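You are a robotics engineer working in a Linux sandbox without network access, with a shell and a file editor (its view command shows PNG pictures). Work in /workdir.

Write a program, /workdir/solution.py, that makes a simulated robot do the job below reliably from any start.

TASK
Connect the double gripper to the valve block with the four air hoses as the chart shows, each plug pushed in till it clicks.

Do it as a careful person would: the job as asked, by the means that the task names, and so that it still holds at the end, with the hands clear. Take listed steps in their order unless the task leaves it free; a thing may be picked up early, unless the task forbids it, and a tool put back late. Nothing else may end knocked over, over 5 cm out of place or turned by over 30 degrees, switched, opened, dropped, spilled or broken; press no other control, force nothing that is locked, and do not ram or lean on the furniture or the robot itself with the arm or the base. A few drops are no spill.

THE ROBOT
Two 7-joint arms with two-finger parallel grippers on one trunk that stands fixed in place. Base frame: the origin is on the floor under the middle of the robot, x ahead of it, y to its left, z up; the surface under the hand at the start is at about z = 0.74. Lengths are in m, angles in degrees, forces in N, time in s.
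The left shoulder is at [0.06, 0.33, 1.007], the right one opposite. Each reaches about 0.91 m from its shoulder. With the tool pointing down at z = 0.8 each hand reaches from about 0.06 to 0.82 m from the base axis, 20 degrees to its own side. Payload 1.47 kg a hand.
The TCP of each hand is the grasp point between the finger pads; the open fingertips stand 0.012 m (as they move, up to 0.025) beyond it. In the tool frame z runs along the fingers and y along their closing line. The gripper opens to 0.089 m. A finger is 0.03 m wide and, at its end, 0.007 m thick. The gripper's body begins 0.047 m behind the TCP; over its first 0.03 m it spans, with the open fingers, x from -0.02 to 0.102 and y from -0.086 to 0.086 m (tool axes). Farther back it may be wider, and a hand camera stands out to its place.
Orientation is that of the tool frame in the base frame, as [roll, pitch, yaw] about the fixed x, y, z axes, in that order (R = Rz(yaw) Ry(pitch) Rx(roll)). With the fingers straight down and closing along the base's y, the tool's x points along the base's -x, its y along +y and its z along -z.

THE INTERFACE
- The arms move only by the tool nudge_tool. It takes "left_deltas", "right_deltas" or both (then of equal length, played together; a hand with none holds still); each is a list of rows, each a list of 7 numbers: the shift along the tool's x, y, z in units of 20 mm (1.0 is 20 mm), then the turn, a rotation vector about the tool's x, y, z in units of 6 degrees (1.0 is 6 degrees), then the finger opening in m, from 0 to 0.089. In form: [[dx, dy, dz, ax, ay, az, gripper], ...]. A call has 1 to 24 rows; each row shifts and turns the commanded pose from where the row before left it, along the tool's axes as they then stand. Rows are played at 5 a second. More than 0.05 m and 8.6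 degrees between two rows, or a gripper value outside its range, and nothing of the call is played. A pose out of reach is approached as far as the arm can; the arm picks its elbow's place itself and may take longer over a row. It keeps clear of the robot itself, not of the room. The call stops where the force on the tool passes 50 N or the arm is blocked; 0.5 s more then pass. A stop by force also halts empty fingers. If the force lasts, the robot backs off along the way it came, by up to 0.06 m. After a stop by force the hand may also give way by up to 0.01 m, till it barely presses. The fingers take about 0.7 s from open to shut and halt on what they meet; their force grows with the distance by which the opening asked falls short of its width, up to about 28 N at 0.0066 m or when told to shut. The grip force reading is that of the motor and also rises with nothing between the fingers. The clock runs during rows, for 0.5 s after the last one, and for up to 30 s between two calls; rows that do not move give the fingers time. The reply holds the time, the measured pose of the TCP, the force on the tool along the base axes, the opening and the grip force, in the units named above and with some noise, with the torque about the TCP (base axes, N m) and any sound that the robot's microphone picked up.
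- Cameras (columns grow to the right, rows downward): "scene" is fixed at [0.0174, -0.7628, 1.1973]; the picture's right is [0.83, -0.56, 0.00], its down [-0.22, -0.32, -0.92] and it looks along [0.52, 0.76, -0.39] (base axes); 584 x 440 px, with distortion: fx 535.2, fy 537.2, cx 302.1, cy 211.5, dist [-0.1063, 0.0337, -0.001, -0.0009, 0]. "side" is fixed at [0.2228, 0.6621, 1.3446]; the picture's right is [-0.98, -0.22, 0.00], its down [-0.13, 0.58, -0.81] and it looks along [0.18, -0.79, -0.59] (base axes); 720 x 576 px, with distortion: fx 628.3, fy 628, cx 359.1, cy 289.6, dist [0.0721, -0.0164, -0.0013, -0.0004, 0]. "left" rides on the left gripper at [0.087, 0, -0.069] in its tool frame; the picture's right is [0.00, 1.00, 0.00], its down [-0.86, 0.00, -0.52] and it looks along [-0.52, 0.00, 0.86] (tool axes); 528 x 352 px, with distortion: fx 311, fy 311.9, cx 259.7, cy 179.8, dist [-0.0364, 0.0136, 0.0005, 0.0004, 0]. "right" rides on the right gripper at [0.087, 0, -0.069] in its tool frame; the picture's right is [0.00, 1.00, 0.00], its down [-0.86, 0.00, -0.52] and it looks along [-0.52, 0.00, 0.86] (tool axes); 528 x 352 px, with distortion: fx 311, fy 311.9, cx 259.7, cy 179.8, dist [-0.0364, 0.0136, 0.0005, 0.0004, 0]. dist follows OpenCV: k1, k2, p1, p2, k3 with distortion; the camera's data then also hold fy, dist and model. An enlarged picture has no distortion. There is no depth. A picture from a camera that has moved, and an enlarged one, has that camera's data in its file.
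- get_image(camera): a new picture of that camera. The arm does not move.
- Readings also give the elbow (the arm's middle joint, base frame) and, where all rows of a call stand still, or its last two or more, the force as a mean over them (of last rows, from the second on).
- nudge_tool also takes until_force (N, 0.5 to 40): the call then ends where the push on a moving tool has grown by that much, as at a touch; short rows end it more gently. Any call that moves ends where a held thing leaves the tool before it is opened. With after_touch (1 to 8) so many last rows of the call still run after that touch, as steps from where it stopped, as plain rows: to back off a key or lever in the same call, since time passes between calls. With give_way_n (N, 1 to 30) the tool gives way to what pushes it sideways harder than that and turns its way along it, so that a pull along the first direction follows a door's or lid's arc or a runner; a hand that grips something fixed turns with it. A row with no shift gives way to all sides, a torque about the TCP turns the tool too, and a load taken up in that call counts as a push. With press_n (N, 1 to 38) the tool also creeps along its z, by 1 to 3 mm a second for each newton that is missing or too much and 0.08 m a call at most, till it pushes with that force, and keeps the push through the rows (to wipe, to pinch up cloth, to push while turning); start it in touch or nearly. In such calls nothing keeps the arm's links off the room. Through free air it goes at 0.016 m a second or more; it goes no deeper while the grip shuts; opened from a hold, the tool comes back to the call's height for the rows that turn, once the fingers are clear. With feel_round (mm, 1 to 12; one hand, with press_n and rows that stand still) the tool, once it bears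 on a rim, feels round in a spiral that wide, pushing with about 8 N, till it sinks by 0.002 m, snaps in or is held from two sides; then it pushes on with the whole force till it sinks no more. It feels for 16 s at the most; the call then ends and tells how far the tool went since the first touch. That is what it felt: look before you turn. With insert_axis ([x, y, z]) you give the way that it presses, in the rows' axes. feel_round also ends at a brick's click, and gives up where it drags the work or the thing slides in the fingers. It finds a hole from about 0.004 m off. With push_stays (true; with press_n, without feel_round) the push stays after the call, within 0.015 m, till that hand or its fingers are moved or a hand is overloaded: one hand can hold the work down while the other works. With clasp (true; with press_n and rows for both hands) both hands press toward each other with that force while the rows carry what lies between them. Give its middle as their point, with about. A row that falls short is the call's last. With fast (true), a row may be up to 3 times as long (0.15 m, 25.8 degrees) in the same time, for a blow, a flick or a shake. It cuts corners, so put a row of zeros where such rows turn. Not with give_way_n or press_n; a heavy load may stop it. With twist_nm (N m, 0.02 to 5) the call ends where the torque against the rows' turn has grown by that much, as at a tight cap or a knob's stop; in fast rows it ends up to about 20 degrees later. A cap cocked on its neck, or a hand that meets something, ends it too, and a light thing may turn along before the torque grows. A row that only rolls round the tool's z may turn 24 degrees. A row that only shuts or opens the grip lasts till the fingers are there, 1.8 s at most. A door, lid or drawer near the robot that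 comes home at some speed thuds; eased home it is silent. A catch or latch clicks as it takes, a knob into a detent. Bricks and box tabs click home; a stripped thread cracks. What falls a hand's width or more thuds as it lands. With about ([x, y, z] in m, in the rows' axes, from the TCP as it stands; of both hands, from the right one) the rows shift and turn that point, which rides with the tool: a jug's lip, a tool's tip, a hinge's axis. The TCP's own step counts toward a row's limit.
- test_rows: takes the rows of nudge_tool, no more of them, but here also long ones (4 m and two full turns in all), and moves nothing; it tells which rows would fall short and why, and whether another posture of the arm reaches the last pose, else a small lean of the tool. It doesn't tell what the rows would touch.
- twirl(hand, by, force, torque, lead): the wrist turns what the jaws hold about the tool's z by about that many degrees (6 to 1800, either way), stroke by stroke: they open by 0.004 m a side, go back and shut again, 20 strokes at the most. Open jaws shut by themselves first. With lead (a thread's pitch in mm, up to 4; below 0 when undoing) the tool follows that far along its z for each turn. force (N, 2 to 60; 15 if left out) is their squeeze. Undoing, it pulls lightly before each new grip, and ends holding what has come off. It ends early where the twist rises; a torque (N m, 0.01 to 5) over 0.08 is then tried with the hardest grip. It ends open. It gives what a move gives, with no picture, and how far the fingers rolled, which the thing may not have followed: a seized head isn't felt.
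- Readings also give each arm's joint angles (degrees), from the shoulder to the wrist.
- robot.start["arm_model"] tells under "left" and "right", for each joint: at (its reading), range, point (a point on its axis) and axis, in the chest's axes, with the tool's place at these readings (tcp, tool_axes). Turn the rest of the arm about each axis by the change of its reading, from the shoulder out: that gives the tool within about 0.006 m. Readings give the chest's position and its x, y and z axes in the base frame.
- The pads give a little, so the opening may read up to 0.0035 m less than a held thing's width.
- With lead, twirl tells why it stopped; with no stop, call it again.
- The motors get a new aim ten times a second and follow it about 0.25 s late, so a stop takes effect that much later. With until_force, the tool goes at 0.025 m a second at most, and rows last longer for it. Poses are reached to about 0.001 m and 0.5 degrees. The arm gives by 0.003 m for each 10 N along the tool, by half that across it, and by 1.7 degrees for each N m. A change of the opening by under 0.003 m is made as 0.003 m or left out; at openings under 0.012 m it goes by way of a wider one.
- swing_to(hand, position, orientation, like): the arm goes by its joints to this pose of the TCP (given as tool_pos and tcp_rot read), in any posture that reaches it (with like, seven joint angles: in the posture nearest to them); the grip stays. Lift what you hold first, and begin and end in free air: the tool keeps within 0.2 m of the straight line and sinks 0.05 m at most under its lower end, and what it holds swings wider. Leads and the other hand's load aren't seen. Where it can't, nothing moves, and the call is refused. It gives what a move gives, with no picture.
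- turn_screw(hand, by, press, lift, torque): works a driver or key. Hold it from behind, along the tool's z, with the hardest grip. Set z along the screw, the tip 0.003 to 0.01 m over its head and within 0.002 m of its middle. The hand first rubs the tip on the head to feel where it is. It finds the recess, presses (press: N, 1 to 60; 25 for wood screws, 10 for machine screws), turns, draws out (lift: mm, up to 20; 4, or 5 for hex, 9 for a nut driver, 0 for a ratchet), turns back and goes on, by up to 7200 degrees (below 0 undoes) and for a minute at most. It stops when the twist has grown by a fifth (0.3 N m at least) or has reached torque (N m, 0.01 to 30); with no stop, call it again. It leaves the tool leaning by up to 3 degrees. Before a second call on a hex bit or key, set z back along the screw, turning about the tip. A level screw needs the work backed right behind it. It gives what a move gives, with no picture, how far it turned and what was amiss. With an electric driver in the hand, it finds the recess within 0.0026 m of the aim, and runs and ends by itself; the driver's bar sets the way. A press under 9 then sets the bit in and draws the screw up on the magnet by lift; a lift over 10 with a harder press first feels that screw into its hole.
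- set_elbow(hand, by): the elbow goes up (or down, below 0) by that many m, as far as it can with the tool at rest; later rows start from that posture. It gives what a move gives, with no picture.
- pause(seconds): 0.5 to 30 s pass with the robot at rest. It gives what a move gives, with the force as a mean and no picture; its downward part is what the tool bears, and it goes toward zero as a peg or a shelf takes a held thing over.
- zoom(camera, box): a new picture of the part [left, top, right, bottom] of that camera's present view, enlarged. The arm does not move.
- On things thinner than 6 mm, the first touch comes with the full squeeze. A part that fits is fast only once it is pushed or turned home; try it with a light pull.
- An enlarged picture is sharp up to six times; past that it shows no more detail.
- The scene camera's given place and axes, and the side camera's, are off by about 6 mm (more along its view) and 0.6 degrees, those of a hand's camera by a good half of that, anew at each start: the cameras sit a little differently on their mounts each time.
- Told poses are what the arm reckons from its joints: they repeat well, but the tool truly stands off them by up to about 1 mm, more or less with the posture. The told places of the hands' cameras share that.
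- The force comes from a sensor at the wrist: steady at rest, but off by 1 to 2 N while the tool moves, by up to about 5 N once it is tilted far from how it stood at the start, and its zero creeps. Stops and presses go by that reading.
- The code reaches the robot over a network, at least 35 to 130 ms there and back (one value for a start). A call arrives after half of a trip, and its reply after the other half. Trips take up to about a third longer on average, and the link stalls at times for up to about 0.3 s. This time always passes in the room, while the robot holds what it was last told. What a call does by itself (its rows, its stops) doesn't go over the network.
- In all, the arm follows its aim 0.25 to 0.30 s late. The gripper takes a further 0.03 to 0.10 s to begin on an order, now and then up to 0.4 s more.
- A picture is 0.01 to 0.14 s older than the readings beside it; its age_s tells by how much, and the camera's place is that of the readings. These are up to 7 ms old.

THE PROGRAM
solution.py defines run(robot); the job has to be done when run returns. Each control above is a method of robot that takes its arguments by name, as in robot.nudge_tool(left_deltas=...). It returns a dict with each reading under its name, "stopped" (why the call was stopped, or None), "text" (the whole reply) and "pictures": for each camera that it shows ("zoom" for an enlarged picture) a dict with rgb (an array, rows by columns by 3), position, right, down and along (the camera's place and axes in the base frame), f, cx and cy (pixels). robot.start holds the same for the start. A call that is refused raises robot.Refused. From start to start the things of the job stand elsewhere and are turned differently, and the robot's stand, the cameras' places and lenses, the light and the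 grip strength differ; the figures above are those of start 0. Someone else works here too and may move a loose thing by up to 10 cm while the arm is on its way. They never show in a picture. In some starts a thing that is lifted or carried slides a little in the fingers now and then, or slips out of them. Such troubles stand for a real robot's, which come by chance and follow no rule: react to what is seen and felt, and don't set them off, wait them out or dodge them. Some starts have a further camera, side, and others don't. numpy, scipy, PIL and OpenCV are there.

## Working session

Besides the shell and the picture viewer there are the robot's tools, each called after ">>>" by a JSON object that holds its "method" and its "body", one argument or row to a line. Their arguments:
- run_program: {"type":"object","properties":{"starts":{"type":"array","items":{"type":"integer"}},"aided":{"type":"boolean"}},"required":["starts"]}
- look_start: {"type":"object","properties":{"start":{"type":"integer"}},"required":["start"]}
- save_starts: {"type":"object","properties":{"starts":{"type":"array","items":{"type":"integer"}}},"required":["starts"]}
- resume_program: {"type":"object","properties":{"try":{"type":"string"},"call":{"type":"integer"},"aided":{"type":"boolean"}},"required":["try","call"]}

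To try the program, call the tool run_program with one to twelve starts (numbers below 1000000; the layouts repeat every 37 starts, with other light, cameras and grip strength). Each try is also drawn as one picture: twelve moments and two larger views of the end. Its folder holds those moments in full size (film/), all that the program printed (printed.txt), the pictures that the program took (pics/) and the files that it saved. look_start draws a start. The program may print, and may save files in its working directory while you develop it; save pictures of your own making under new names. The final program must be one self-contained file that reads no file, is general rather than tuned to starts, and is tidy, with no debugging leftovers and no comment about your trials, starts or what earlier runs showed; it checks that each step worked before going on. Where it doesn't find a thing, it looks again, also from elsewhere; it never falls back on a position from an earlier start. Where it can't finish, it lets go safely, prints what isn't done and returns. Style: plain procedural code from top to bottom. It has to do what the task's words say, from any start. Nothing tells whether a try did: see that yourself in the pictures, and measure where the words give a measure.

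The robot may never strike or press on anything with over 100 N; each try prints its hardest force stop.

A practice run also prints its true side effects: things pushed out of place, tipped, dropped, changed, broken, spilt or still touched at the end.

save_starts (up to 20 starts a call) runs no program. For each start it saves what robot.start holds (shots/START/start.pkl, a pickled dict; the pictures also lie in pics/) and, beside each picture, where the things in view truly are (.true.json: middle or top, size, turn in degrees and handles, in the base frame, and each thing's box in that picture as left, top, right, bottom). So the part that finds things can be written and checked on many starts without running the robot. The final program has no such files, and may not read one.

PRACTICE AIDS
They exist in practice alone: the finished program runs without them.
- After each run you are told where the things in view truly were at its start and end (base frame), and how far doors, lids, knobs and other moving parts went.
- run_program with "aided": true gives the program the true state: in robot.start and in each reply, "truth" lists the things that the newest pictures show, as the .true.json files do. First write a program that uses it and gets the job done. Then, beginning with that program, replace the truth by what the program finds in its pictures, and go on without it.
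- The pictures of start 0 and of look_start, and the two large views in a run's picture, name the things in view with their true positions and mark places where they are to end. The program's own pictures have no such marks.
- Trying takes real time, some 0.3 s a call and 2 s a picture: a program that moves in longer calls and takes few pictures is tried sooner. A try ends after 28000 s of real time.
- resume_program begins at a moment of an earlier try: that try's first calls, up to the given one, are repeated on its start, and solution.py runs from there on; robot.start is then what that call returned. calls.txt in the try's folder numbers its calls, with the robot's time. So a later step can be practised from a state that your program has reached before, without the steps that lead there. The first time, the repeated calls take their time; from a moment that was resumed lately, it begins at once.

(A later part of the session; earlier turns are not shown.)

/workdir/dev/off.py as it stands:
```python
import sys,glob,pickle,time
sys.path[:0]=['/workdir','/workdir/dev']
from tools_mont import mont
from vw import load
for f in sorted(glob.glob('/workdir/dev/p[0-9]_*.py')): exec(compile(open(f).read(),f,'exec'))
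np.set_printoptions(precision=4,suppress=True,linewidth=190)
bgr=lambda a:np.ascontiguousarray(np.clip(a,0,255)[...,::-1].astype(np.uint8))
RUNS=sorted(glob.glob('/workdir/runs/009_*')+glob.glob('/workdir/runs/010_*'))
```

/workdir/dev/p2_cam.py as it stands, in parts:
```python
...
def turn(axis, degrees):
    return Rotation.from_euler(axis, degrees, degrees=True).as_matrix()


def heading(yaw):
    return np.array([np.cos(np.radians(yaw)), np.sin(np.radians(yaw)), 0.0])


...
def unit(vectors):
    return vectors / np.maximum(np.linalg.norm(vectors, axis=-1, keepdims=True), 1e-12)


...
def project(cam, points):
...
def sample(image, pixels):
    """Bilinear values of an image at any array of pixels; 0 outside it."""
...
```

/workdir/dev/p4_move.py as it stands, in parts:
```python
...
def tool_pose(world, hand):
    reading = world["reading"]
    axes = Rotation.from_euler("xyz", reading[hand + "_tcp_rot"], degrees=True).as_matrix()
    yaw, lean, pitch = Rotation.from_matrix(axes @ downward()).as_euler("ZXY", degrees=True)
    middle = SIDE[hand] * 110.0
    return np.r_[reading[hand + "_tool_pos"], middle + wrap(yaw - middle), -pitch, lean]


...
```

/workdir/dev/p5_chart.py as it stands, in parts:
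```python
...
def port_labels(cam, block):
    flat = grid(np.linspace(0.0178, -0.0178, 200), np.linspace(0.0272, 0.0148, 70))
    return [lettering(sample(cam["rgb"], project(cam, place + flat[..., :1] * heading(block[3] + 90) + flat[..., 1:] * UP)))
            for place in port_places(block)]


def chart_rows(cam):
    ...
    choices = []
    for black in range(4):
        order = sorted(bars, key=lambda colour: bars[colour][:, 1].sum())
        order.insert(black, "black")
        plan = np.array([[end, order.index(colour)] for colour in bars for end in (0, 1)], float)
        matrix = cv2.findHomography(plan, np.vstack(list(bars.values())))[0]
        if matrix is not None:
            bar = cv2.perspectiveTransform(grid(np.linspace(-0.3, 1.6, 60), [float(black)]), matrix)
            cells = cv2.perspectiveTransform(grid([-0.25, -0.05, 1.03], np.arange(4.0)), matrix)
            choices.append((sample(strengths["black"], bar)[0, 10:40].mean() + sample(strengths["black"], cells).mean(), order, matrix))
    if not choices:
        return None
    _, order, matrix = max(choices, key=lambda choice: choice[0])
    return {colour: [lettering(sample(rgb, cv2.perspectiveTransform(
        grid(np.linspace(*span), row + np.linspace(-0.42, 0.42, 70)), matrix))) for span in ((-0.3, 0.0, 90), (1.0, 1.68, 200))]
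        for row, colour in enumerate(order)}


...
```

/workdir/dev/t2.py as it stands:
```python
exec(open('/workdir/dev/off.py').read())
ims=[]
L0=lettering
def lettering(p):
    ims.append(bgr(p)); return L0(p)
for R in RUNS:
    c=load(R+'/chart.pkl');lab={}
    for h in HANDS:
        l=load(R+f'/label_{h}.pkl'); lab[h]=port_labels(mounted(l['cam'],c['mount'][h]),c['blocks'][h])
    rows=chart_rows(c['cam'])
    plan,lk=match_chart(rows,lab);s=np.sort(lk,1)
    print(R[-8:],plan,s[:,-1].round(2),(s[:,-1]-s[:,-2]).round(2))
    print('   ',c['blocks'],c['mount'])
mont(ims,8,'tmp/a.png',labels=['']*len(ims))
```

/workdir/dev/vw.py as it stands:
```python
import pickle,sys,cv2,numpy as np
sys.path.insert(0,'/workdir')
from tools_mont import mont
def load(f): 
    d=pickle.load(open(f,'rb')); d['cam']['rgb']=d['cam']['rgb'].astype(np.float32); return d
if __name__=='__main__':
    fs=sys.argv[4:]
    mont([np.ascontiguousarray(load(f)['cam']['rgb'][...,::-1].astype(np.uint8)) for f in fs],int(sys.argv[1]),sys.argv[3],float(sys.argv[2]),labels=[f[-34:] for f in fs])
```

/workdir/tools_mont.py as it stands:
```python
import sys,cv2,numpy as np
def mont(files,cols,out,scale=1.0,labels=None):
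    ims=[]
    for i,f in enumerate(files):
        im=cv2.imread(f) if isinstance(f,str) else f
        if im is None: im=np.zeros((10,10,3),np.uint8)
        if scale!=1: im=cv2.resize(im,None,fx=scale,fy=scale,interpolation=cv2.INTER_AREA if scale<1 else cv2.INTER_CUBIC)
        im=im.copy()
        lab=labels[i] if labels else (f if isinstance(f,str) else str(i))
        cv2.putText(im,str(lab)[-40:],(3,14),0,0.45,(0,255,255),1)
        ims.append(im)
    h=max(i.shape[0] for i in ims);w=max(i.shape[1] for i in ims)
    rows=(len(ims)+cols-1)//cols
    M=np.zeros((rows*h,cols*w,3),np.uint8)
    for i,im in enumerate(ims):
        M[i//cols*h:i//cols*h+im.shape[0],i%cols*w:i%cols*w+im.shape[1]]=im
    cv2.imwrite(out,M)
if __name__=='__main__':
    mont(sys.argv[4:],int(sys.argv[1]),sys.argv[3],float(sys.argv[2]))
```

View /workdir/tmp/a.png

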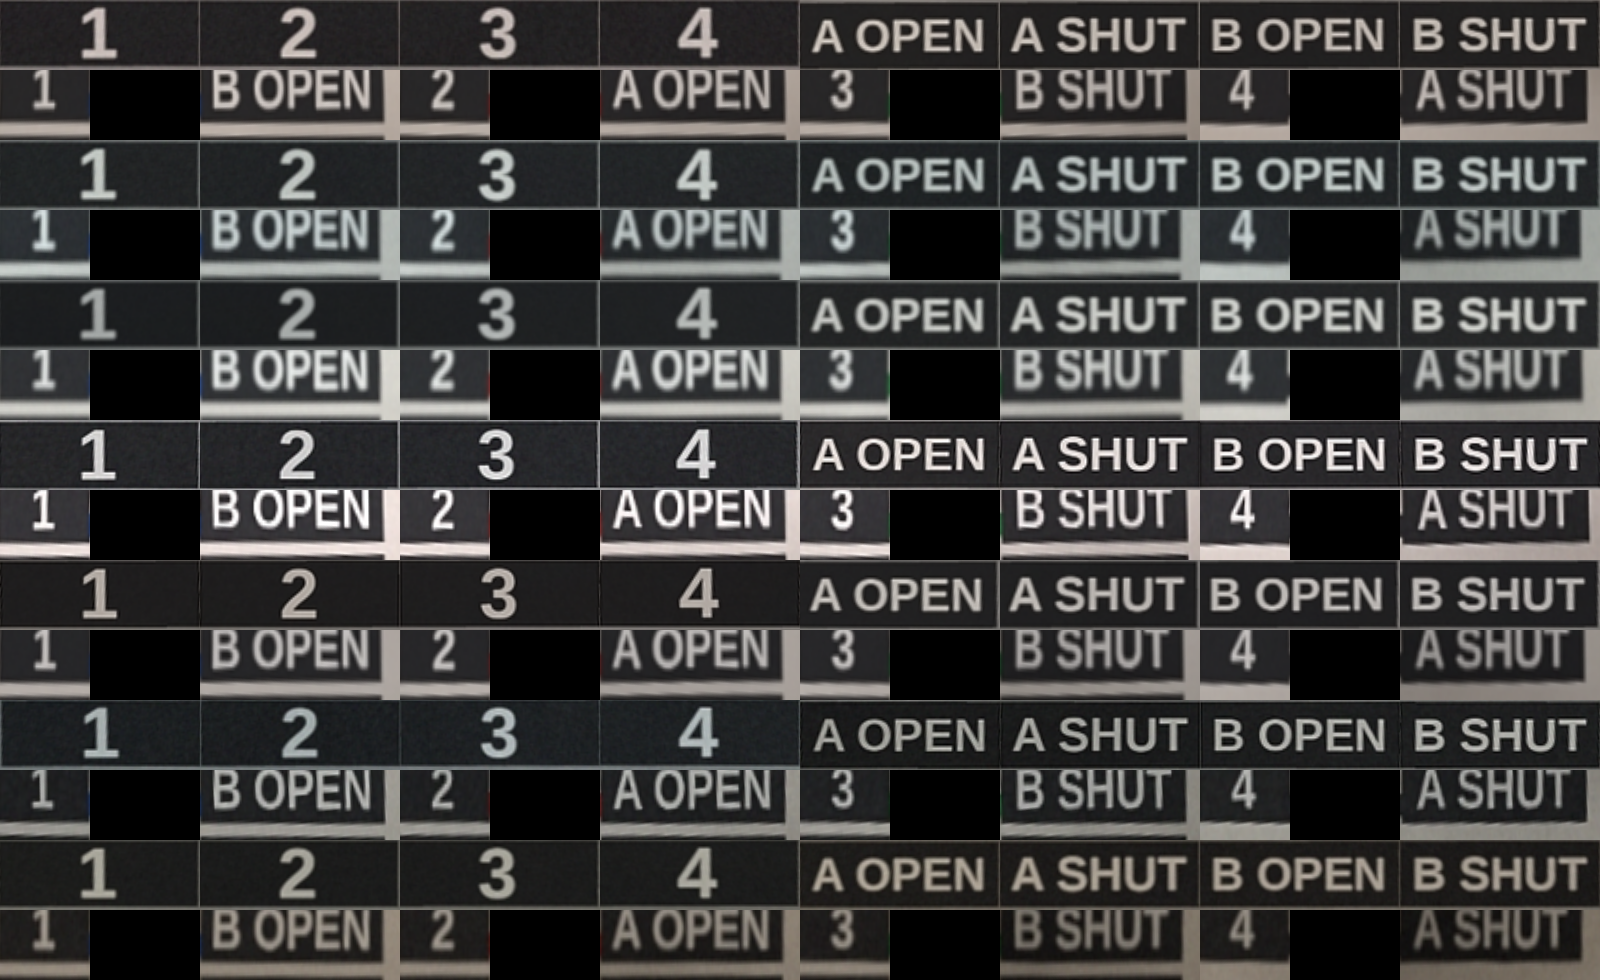

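```bash
cd /workdir && sed -i 's/np.linspace(-0.42, 0.42, 70)/np.linspace(-0.6, 0.24, 70)/; s/(1.0, 1.68, 200)/(0.99, 1.66, 200)/; s/grid(\[-0.25, -0.05, 1.03\], np.arange(4.0))/grid([-0.25, -0.05, 1.02], np.arange(4.0))/; s/np.linspace(0.0272, 0.0148, 70)/np.linspace(0.0276, 0.0146, 70)/' dev/p5_chart.py && sed -i "s/^    print('   ',c.*//" dev/t2.py && python3 dev/t2.py
```

```text
_start11 {'blue': {'left': 0, 'right': 2}, 'red': {'left': 1, 'right': 0}, 'green': {'left': 2, 'right': 3}, 'black': {'left': 3, 'right': 1}} [0.97 0.98 0.94 0.97 0.94 0.97 0.97 0.98] [0.56 0.18 0.29 0.19 0.37 0.18 0.85 0.17]
0_start1 {'blue': {'left': 0, 'right': 2}, 'red': {'left': 1, 'right': 0}, 'green': {'left': 2, 'right': 3}, 'black': {'left': 3, 'right': 1}} [0.97 0.97 0.95 0.97 0.93 0.96 0.95 0.96] [0.59 0.17 0.34 0.16 0.4  0.16 0.81 0.17]
_start16 {'blue': {'left': 0, 'right': 2}, 'red': {'left': 1, 'right': 0}, 'green': {'left': 2, 'right': 3}, 'black': {'left': 3, 'right': 1}} [0.96 0.97 0.96 0.97 0.93 0.98 0.92 0.98] [0.52 0.15 0.35 0.18 0.35 0.16 0.75 0.16]
_start28 {'blue': {'left': 0, 'right': 2}, 'red': {'left': 1, 'right': 0}, 'green': {'left': 2, 'right': 3}, 'black': {'left': 3, 'right': 1}} [0.94 0.96 0.95 0.95 0.98 0.96 0.98 0.97] [0.65 0.16 0.36 0.17 0.41 0.19 0.87 0.19]
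_start36 {'blue': {'left': 0, 'right': 2}, 'red': {'left': 1, 'right': 0}, 'green': {'left': 2, 'right': 3}, 'black': {'left': 3, 'right': 1}} [0.97 0.99 0.96 0.96 0.96 0.98 0.97 0.98] [0.64 0.19 0.33 0.17 0.36 0.17 0.87 0.19]
0_start5 {'blue': {'left': 0, 'right': 2}, 'red': {'left': 1, 'right': 0}, 'green': {'left': 2, 'right': 3}, 'black': {'left': 3, 'right': 1}} [0.98 0.98 0.98 0.97 0.98 0.98 0.97 0.98] [0.62 0.2  0.36 0.19 0.39 0.19 0.89 0.18]
0_start9 {'blue': {'left': 0, 'right': 2}, 'red': {'left': 1, 'right': 0}, 'green': {'left': 2, 'right': 3}, 'black': {'left': 3, 'right': 1}} [0.95 0.98 0.93 0.98 0.91 0.96 0.96 0.98] [0.61 0.17 0.32 0.19 0.33 0.15 0.85 0.17]
```

```bash
cd /workdir && cat > dev/t3.py <<'EOF'
exec(open('/workdir/dev/off.py').read())
def rings(spec,n,off):
    a=np.radians(np.arange(n)*360/n+off)
    return [np.c_[np.full(n,s),r/np.cos(np.pi/n)*np.cos(a),r/np.cos(np.pi/n)*np.sin(a)] for s,r in spec]
def draw(cam,c,A,k=2):
    im=cv2.resize(bgr(255*(cam['rgb']/255)**0.6),None,fx=k,fy=k,interpolation=cv2.INTER_CUBIC)
    for spec,n,off in (([(0.009,0.008),(-0.013,0.008),(-0.015,0.0065)],8,22.5),([(-0.015,0.005),(-0.023,0.0035)],24,0),([(0.009,0.003),(0.023,0.003)],24,0)):
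        R=[(project(cam,c+r@A.T)+0.5)*k-0.5 for r in rings(spec,n,off)]
        for r in R: cv2.polylines(im,[np.round(r*16).astype(np.int32)],True,(0,255,255),1,cv2.LINE_AA,4)
    return im
ims=[]
for f in ['009_start11/near_red_right','009_start11/held_red_right','010_start28/near_red_left','010_start28/held_red_left']:
    d=load('/workdir/runs/'+f+'.pkl');h=f.split('_')[-1]
    P=tool_pose({'reading':d['reading']},h)
    ts=[t for t in d['truth'] if t['name']=='red hose plug'];t=min(ts,key=lambda t:np.linalg.norm(np.array(t['centre'])-P[:3]))
    print(t,P)
    im=draw(d['cam'],np.array(t['centre']),turn('z',P[3]),k=3);ims.append(im[:900,530:1030])
mont(ims,4,'tmp/a.png')
EOF
python3 dev/t3.py
```

```text
{'name': 'red hose plug', 'centre': [0.529, -0.272, 0.748], 'size': [0.016, 0.016, 0.046], 'yaw': 178.0, 'tilt': 90, 'foot_top_z': [0.737, 0.758]} [  0.5286  -0.2616   0.8002 -92.1998   0.1      0.1   ]
{'name': 'red hose plug', 'centre': [0.529, -0.273, 0.801], 'size': [0.016, 0.016, 0.046], 'yaw': 177.0, 'tilt': 90, 'foot_top_z': [0.79, 0.812]} [  0.5296  -0.2609   0.8201 -92.3      0.1      0.    ]
{'name': 'red hose plug', 'centre': [0.374, 0.165, 0.748], 'size': [0.016, 0.016, 0.046], 'yaw': 176.0, 'tilt': 90, 'foot_top_z': [0.737, 0.758]} [ 0.3729  0.1536  0.8002 86.1    -0.2     0.    ]
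{'name': 'red hose plug', 'centre': [0.374, 0.165, 0.802], 'size': [0.016, 0.016, 0.046], 'yaw': 175.0, 'tilt': 90, 'foot_top_z': [0.791, 0.812]} [ 0.3735  0.1544  0.8204 85.7     0.3    -0.    ]
```

View /workdir/tmp/a.png

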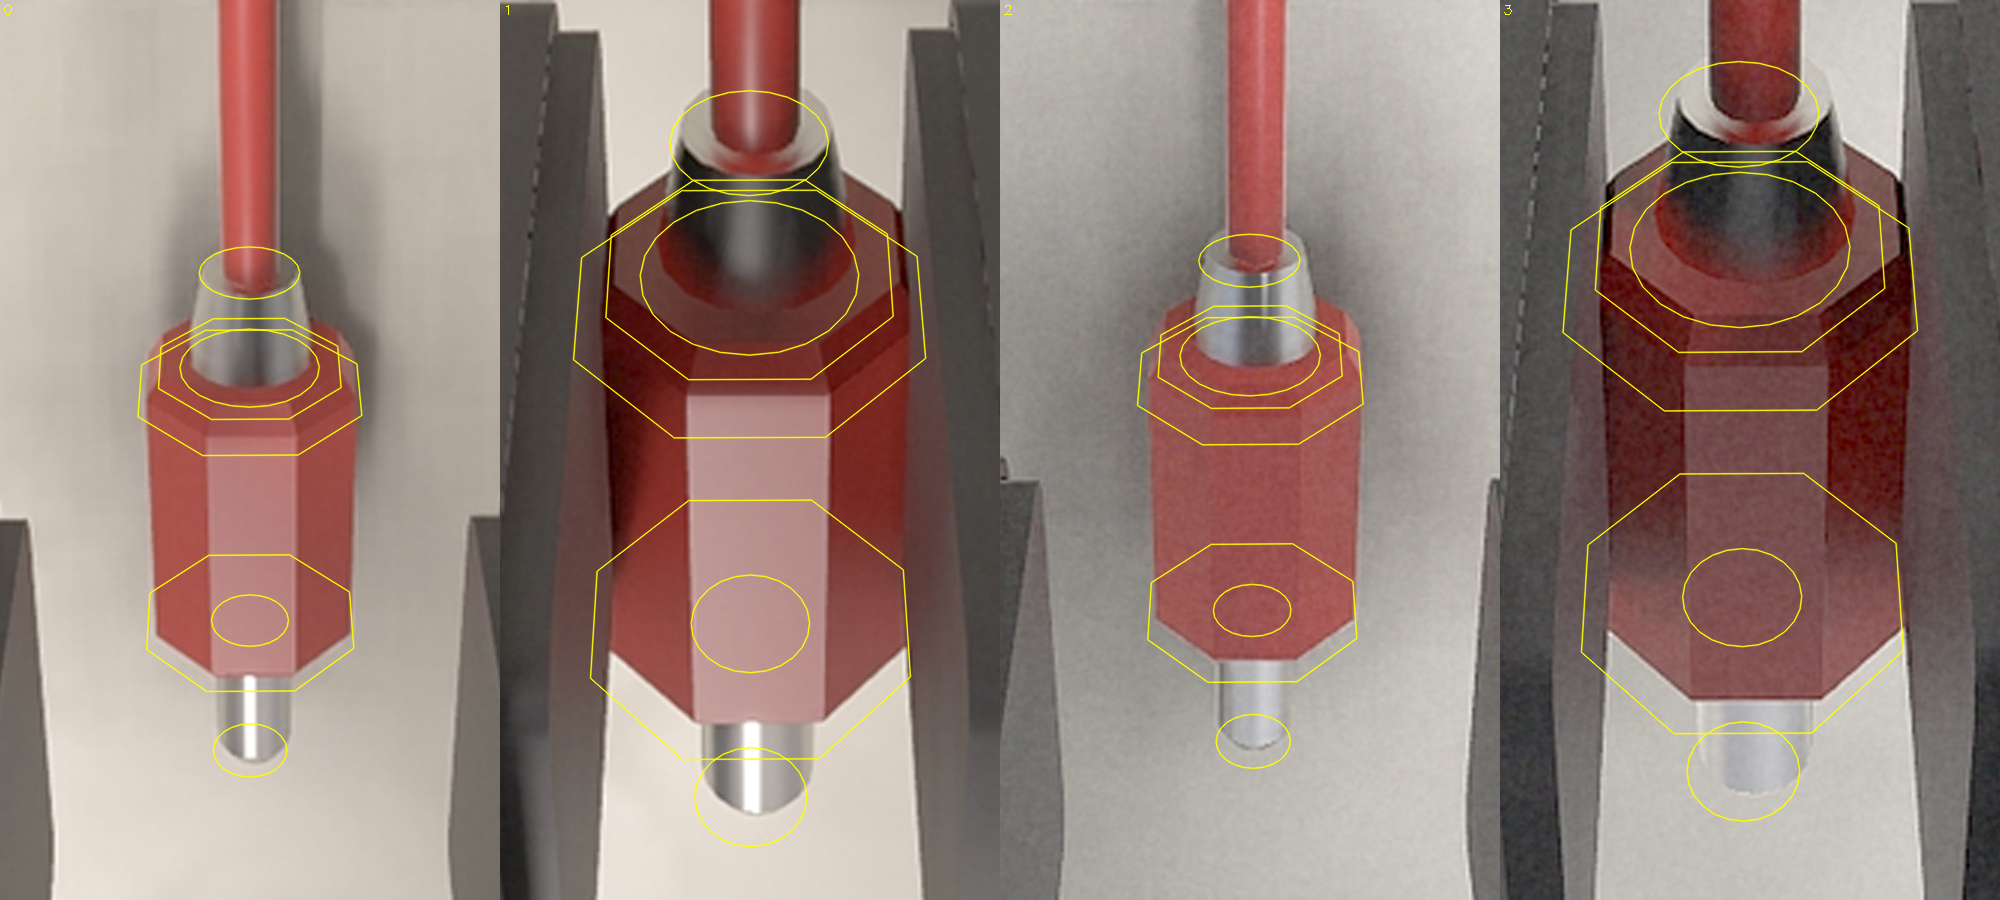

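```bash
cd /workdir && cat > dev/t4.py <<'EOF'
exec(open('/workdir/dev/off.py').read())
ims=[];L=[]
for R in RUNS:
  for f in sorted(glob.glob(R+'/hover_*')):
    d=load(f);im=bgr(255*(d['cam']['rgb']/255)**0.7)[95:265,195:335];ims.append(im);L.append(R.split('start')[1]+f.split('hover')[1][:-4].replace('ight','').replace('eft',''))
mont(ims,14,'tmp/a.png',1,L)
ims=[];L=[]
for R in RUNS:
  for f in sorted(glob.glob(R+'/held_*')):
    d=load(f);im=bgr(255*(d['cam']['rgb']/255)**0.6)[:320,185:345];ims.append(im);L.append(R.split('start')[1]+f.split('held')[1][:-4].replace('ight','').replace('eft',''))
mont(ims,11,'tmp/b.png',1,L)
EOF
python3 dev/t4.py
```

```text
(no output)
```

View /workdir/tmp/a.png

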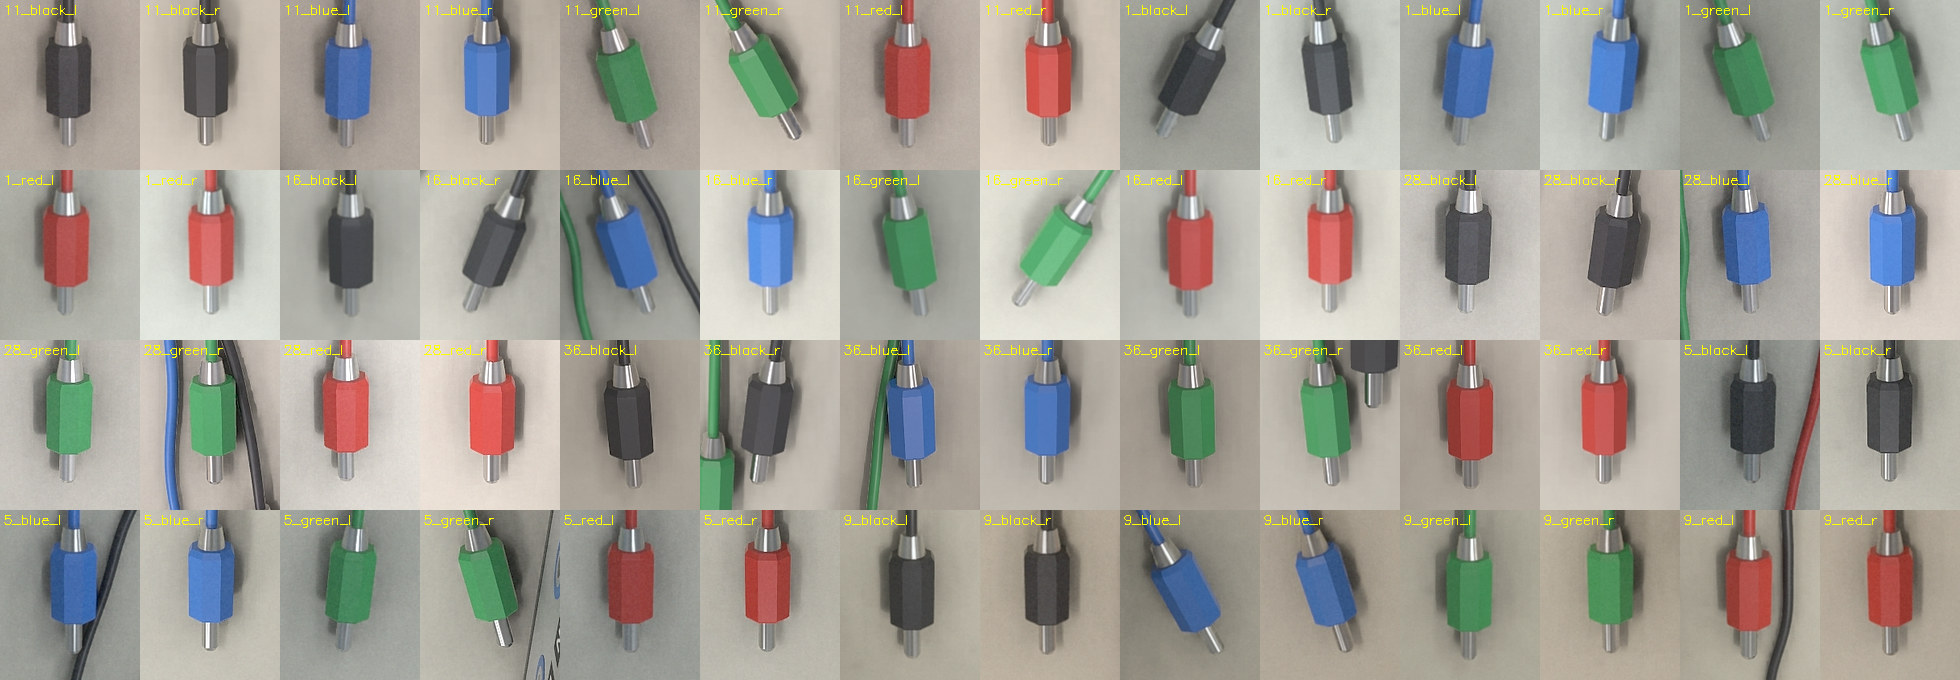

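View /workdir/tmp/b.png

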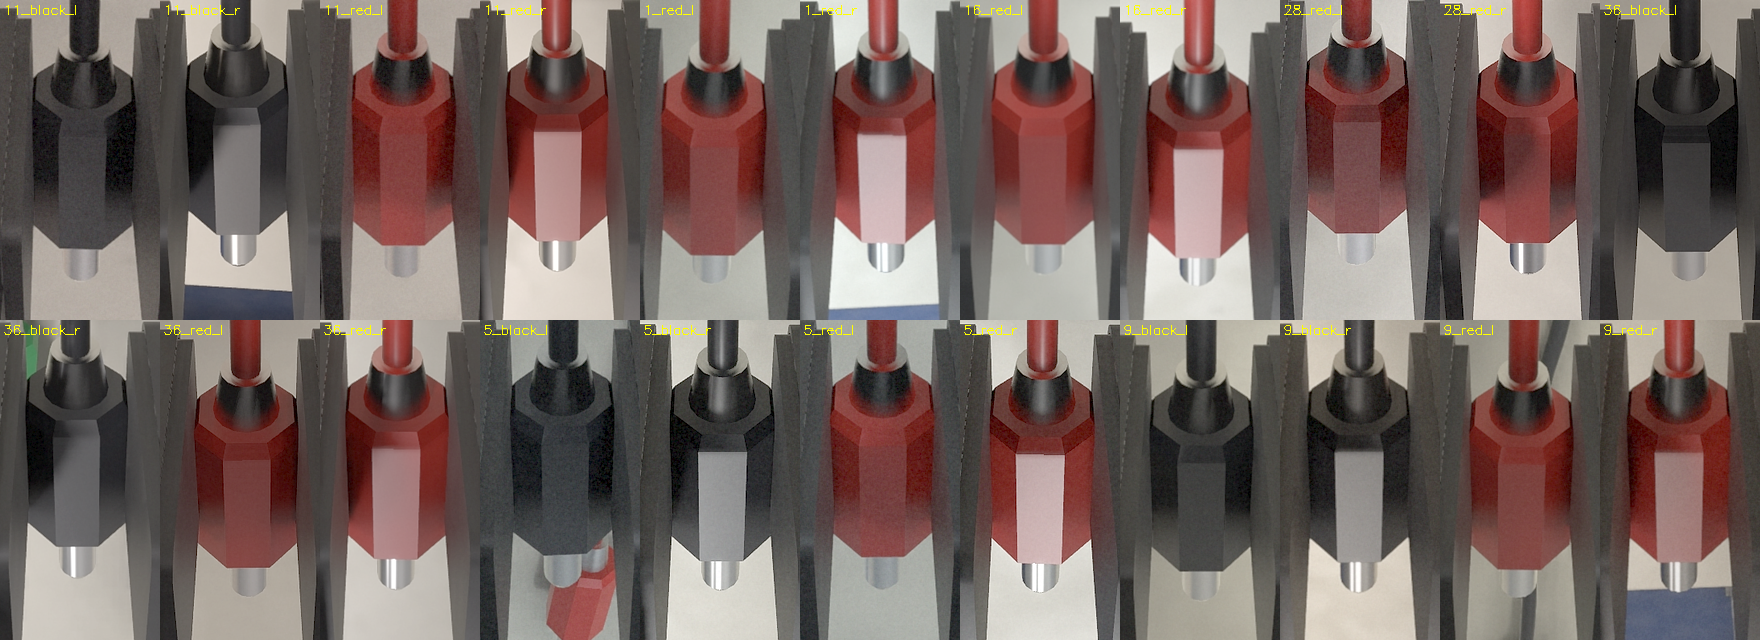

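```bash
cd /workdir && cat > dev/t5.py <<'EOF'
exec(open('/workdir/dev/off.py').read())
def segs(D):
    a,sr,sb,ab,rc1,rc2,sc,rs,st=D
    def ring(s,r,angles,oct=True):
        t=np.radians(angles);r=r/np.cos(np.pi/8) if oct else r
        return np.c_[np.full(len(t),s),r*np.cos(t),r*np.sin(t)]
    top=[22.5,67.5,112.5,157.5]
    F,S,B=ring(0.009,a,top),ring(sr,a,top),ring(sb,ab,top)
    out=[]
    for R in (F,S,B): out+=list(zip(R,R[1:]))
    out+=[(F[1],S[1]),(F[2],S[2]),(F[0],S[0]),(F[3],S[3])]
    L=ring(sb,ab,[-22.5,-50,202.5,230]);L[1]=L[0]+0.45*(ring(sb,ab,[-67.5])[0]-L[0]);L[3]=L[2]+0.45*(ring(sb,ab,[247.5])[0]-L[2])
    out+=[(L[0],L[1]),(L[2],L[3])]
    for y in (1,-1):
        out+=[(np.array([sb,y*rc1,0]),np.array([sc,y*rc2,0])),(np.array([0.018,y*rs,0]),np.array([st-0.001,y*rs,0]))]
    T=ring(sc,rc2,np.arange(0,181,20),False);out+=list(zip(T,T[1:]))[::2]
    T=ring(st,rs,np.arange(40,141,20),False);out+=list(zip(T,T[1:]))[::2]
    return np.array(out)
def measure(cam,S,c,A,r):
    t=np.linspace(0.15,0.85,12)[None,:,None]
    P=project(cam,c+(S[:,:1]*(1-t)+S[:,1:]*t)@A.T)
    d=unit(P[:,-1]-P[:,0]);n=np.c_[-d[:,1],d[:,0]]
    o=np.arange(-r,r+.01,0.25)
    v=sample(cam['g'],P[:,None]+o[None,:,None,None]*n[:,None,None,:]).mean(2)
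    g=np.linalg.norm(v[:,4:]-v[:,:-4],axis=-1);o=o[2:-2]
    k=g.argmax(1);ok=(k>0)&(k<len(o)-1)&(g.max(1)>0.05)
    return P.mean(1)+o[k][:,None]*n,n,ok
D0=np.array([0.0075,-0.0135,-0.0155,0.0065,0.0046,0.0035,-0.023,0.003,0.023])
items=[]
for R in RUNS:
  for f in sorted(glob.glob(R+'/held_red*')+glob.glob(R+'/near_red*')):
    d=load(f);h=f[:-4].split('_')[-1];P=tool_pose({'reading':d['reading']},h)
    t=min([t for t in d['truth'] if t['name']=='red hose plug'],key=lambda t:np.linalg.norm(np.array(t['centre'])-P[:3]))
    cam=d['cam'];cam['g']=cv2.GaussianBlur(np.sqrt(cam['rgb']/255),(0,0),0.8)*2
    c=np.array(t['centre'])-0.0012*heading(P[3]);items.append([cam,np.r_[c,P[3],0.],f,P,np.array(t['centre'])])
AX=lambda x:turn('z',x[3])@turn('y',-x[4])
D=D0.copy()
for r in (9,7,5,4,3,3,3):
    M=[measure(it[0],segs(D),it[1][:3],AX(it[1]),r) for it in items]
    def res1(it,m,D,x):
        P=project(it[0],x[:3]+segs(D).mean(1)@AX(x).T)
        e=((P-m[0])*m[1]).sum(1)*m[2]
        return np.r_[e,(x[2]-0.7478)/0.0003 if 'near' in it[2] else 0,x[4]/(0.2 if 'near' in it[2] else 2)]
    for it,m in zip(items,M): it[1]=least_squares(lambda x:res1(it,m,D,x),it[1],x_scale=[.001]*3+[1,1],loss='soft_l1').x
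    if r<8:
        from scipy.sparse import lil_matrix
        n=len(res1(items[0],M[0],D,items[0][1]));J=lil_matrix((n*len(items),9+5*len(items)));J[:,:9]=1
        for i in range(len(items)):J[i*n:i*n+n,9+5*i:14+5*i]=1
        f=least_squares(lambda z:np.concatenate([res1(it,m,z[:9],z[9+5*i:14+5*i]) for i,(it,m) in enumerate(zip(items,M))]),np.r_[D,np.ravel([it[1] for it in items])],x_scale=[.001]*9+[.001,.001,.001,1,1]*len(items),jac_sparsity=J,loss='soft_l1',max_nfev=15)
        D=f.x[:9]
        for i,it in enumerate(items):it[1]=f.x[9+5*i:14+5*i]
        print(r,D*1000,np.abs(f.fun).mean())
ims=[]
for cam,x,f,P,c in items:
    print(f[-26:],((x[:3]-c)@turn('z',P[3])*1000).round(1),((x[:3]-P[:3])@turn('z',P[3])*1000).round(1),round(x[3]-P[3],1),round(x[4],1))
    im=cv2.resize(bgr(255*(cam['rgb']/255)**0.6),None,fx=2,fy=2,interpolation=cv2.INTER_CUBIC)
    for s in (project(cam,x[:3]+segs(D)@AX(x).T)+.5)*2-.5: cv2.polylines(im,[np.round(s*16).astype(np.int32)],False,(0,255,255),1,cv2.LINE_AA,4)
    ims.append(im[:620,390:670])
mont(ims[:14],7,'tmp/a.png')
EOF
time python3 dev/t5.py
```

```text
7 [  7.4144 -13.5383 -15.6224   6.3138   4.4057   3.4046 -22.6115   3.0081  22.1985] 1.014036776513988
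5 [  7.4935 -13.3705 -15.4126   6.4846   4.0735   3.6595 -22.6522   2.9286  22.2956] 0.5398130461837477
4 [  7.4991 -13.3321 -15.3741   6.5131   4.0744   3.6019 -22.5576   2.8901  22.3389] 0.4580123038079781
3 [  7.5634 -13.3103 -15.2586   6.4882   4.0268   3.6314 -22.4687   2.9026  22.457 ] 0.35468212310152736
3 [  7.583  -13.2921 -15.2287   6.4858   4.0101   3.6172 -22.4248   2.8916  22.5007] 0.3481875889155498
3 [  7.585  -13.2896 -15.2219   6.4833   4.0191   3.6144 -22.414    2.8924  22.5192] 0.35288779730461195
_start11/held_red_left.pkl [ 2.9 -0.8 -4.1] [ 13.7  -0.6 -24.7] 1.2 0.2
start11/held_red_right.pkl [-0.5  0.4 -1.3] [ 11.6   0.2 -20.4] 0.1 0.3
_start11/near_red_left.pkl [ 0.6 -1.1  0.1] [ 11.1  -1.3 -51.9] -0.1 0.1
start11/near_red_right.pkl [-0.8  0.3 -0.3] [  9.6   1.1 -52.5] 0.6 -0.1
0_start1/held_red_left.pkl [ 2.  -0.1 -2.6] [ 12.4   0.1 -22.6] -0.1 5.7
_start1/held_red_right.pkl [-1.2 -0.5 -0.3] [ 10.5  -0.1 -19.3] 0.3 0.3
0_start1/near_red_left.pkl [-0.4 -0.  -0. ] [ 10.9  -0.1 -52. ] 0.1 0.1
_start1/near_red_right.pkl [-1.3  0.  -0.2] [  9.    0.1 -52.7] 0.2 0.0
_start16/held_red_left.pkl [-5.8 -0.5  4.5] [  4.5  -0.3 -14.7] -3.3 0.0
start16/held_red_right.pkl [ 0.4  1.1 -0.8] [ 10.2   0.1 -20.5] 0.1 0.6
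_start16/near_red_left.pkl [ 0.6 -1.1 -0.1] [ 11.9  -1.7 -52.1] 0.2 0.0
start16/near_red_right.pkl [-1.1  0.9 -0.3] [ 10.9   1.  -52.9] 0.2 -0.0
_start28/held_red_left.pkl [-1.2  0.7 -0.5] [  9.4   1.  -18.9] -0.1 0.6
start28/held_red_right.pkl [-0.3  1.2 -0.8] [ 10.5   0.9 -19.4] -0.2 0.2
_start28/near_red_left.pkl [-1.6  0.3 -0.2] [  9.8  -0.1 -52.4] -0.4 -0.0
start28/near_red_right.pkl [-1.2  0.9 -0.3] [ 10.2   0.8 -52.6] 0.2 -0.1
_start36/held_red_left.pkl [ 7.  -0.5 -6.1] [ 18.   -0.1 -25.6] 0.4 7.0
start36/held_red_right.pkl [ 0.3  0.7 -0.6] [ 10.2   0.3 -19.4] 0.2 0.4
_start36/near_red_left.pkl [ 0.2 -0.5 -0.2] [ 11.2  -0.4 -52. ] -0.0 -0.0
start36/near_red_right.pkl [-1.1 -0.  -0.3] [ 10.5  -0.3 -53.2] 0.3 -0.1
0_start5/held_red_left.pkl [-1.   1.2  0.3] [  9.9   1.8 -19. ] 0.3 -0.1
_start5/held_red_right.pkl [-2.4 -0.2 -0. ] [  8.8   0.2 -19. ] 0.2 0.3
0_start5/near_red_left.pkl [-1.5  2.  -0.2] [  9.5   2.6 -52.2] 0.3 0.0
_start5/near_red_right.pkl [-2.  -0.6 -0.2] [  8.6  -0.7 -52.7] 0.2 0.1
0_start9/held_red_left.pkl [ 5.6 -0.4 -5.4] [ 17.3  -0.9 -26.3] -0.8 6.6
_start9/held_red_right.pkl [-3.4  0.8  1.9] [  7.4   0.  -16.9] 2.2 0.7
0_start9/near_red_left.pkl [-0.1 -1.2 -0.1] [ 10.6  -0.9 -52.5] -0.1 0.0
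_start9/near_red_right.pkl [-0.3  1.1 -0.4] [ 11.1   1.3 -52.9] 0.2 -0.1
real	0m7.640s
user	0m7.099s
sys	0m0.206s
```

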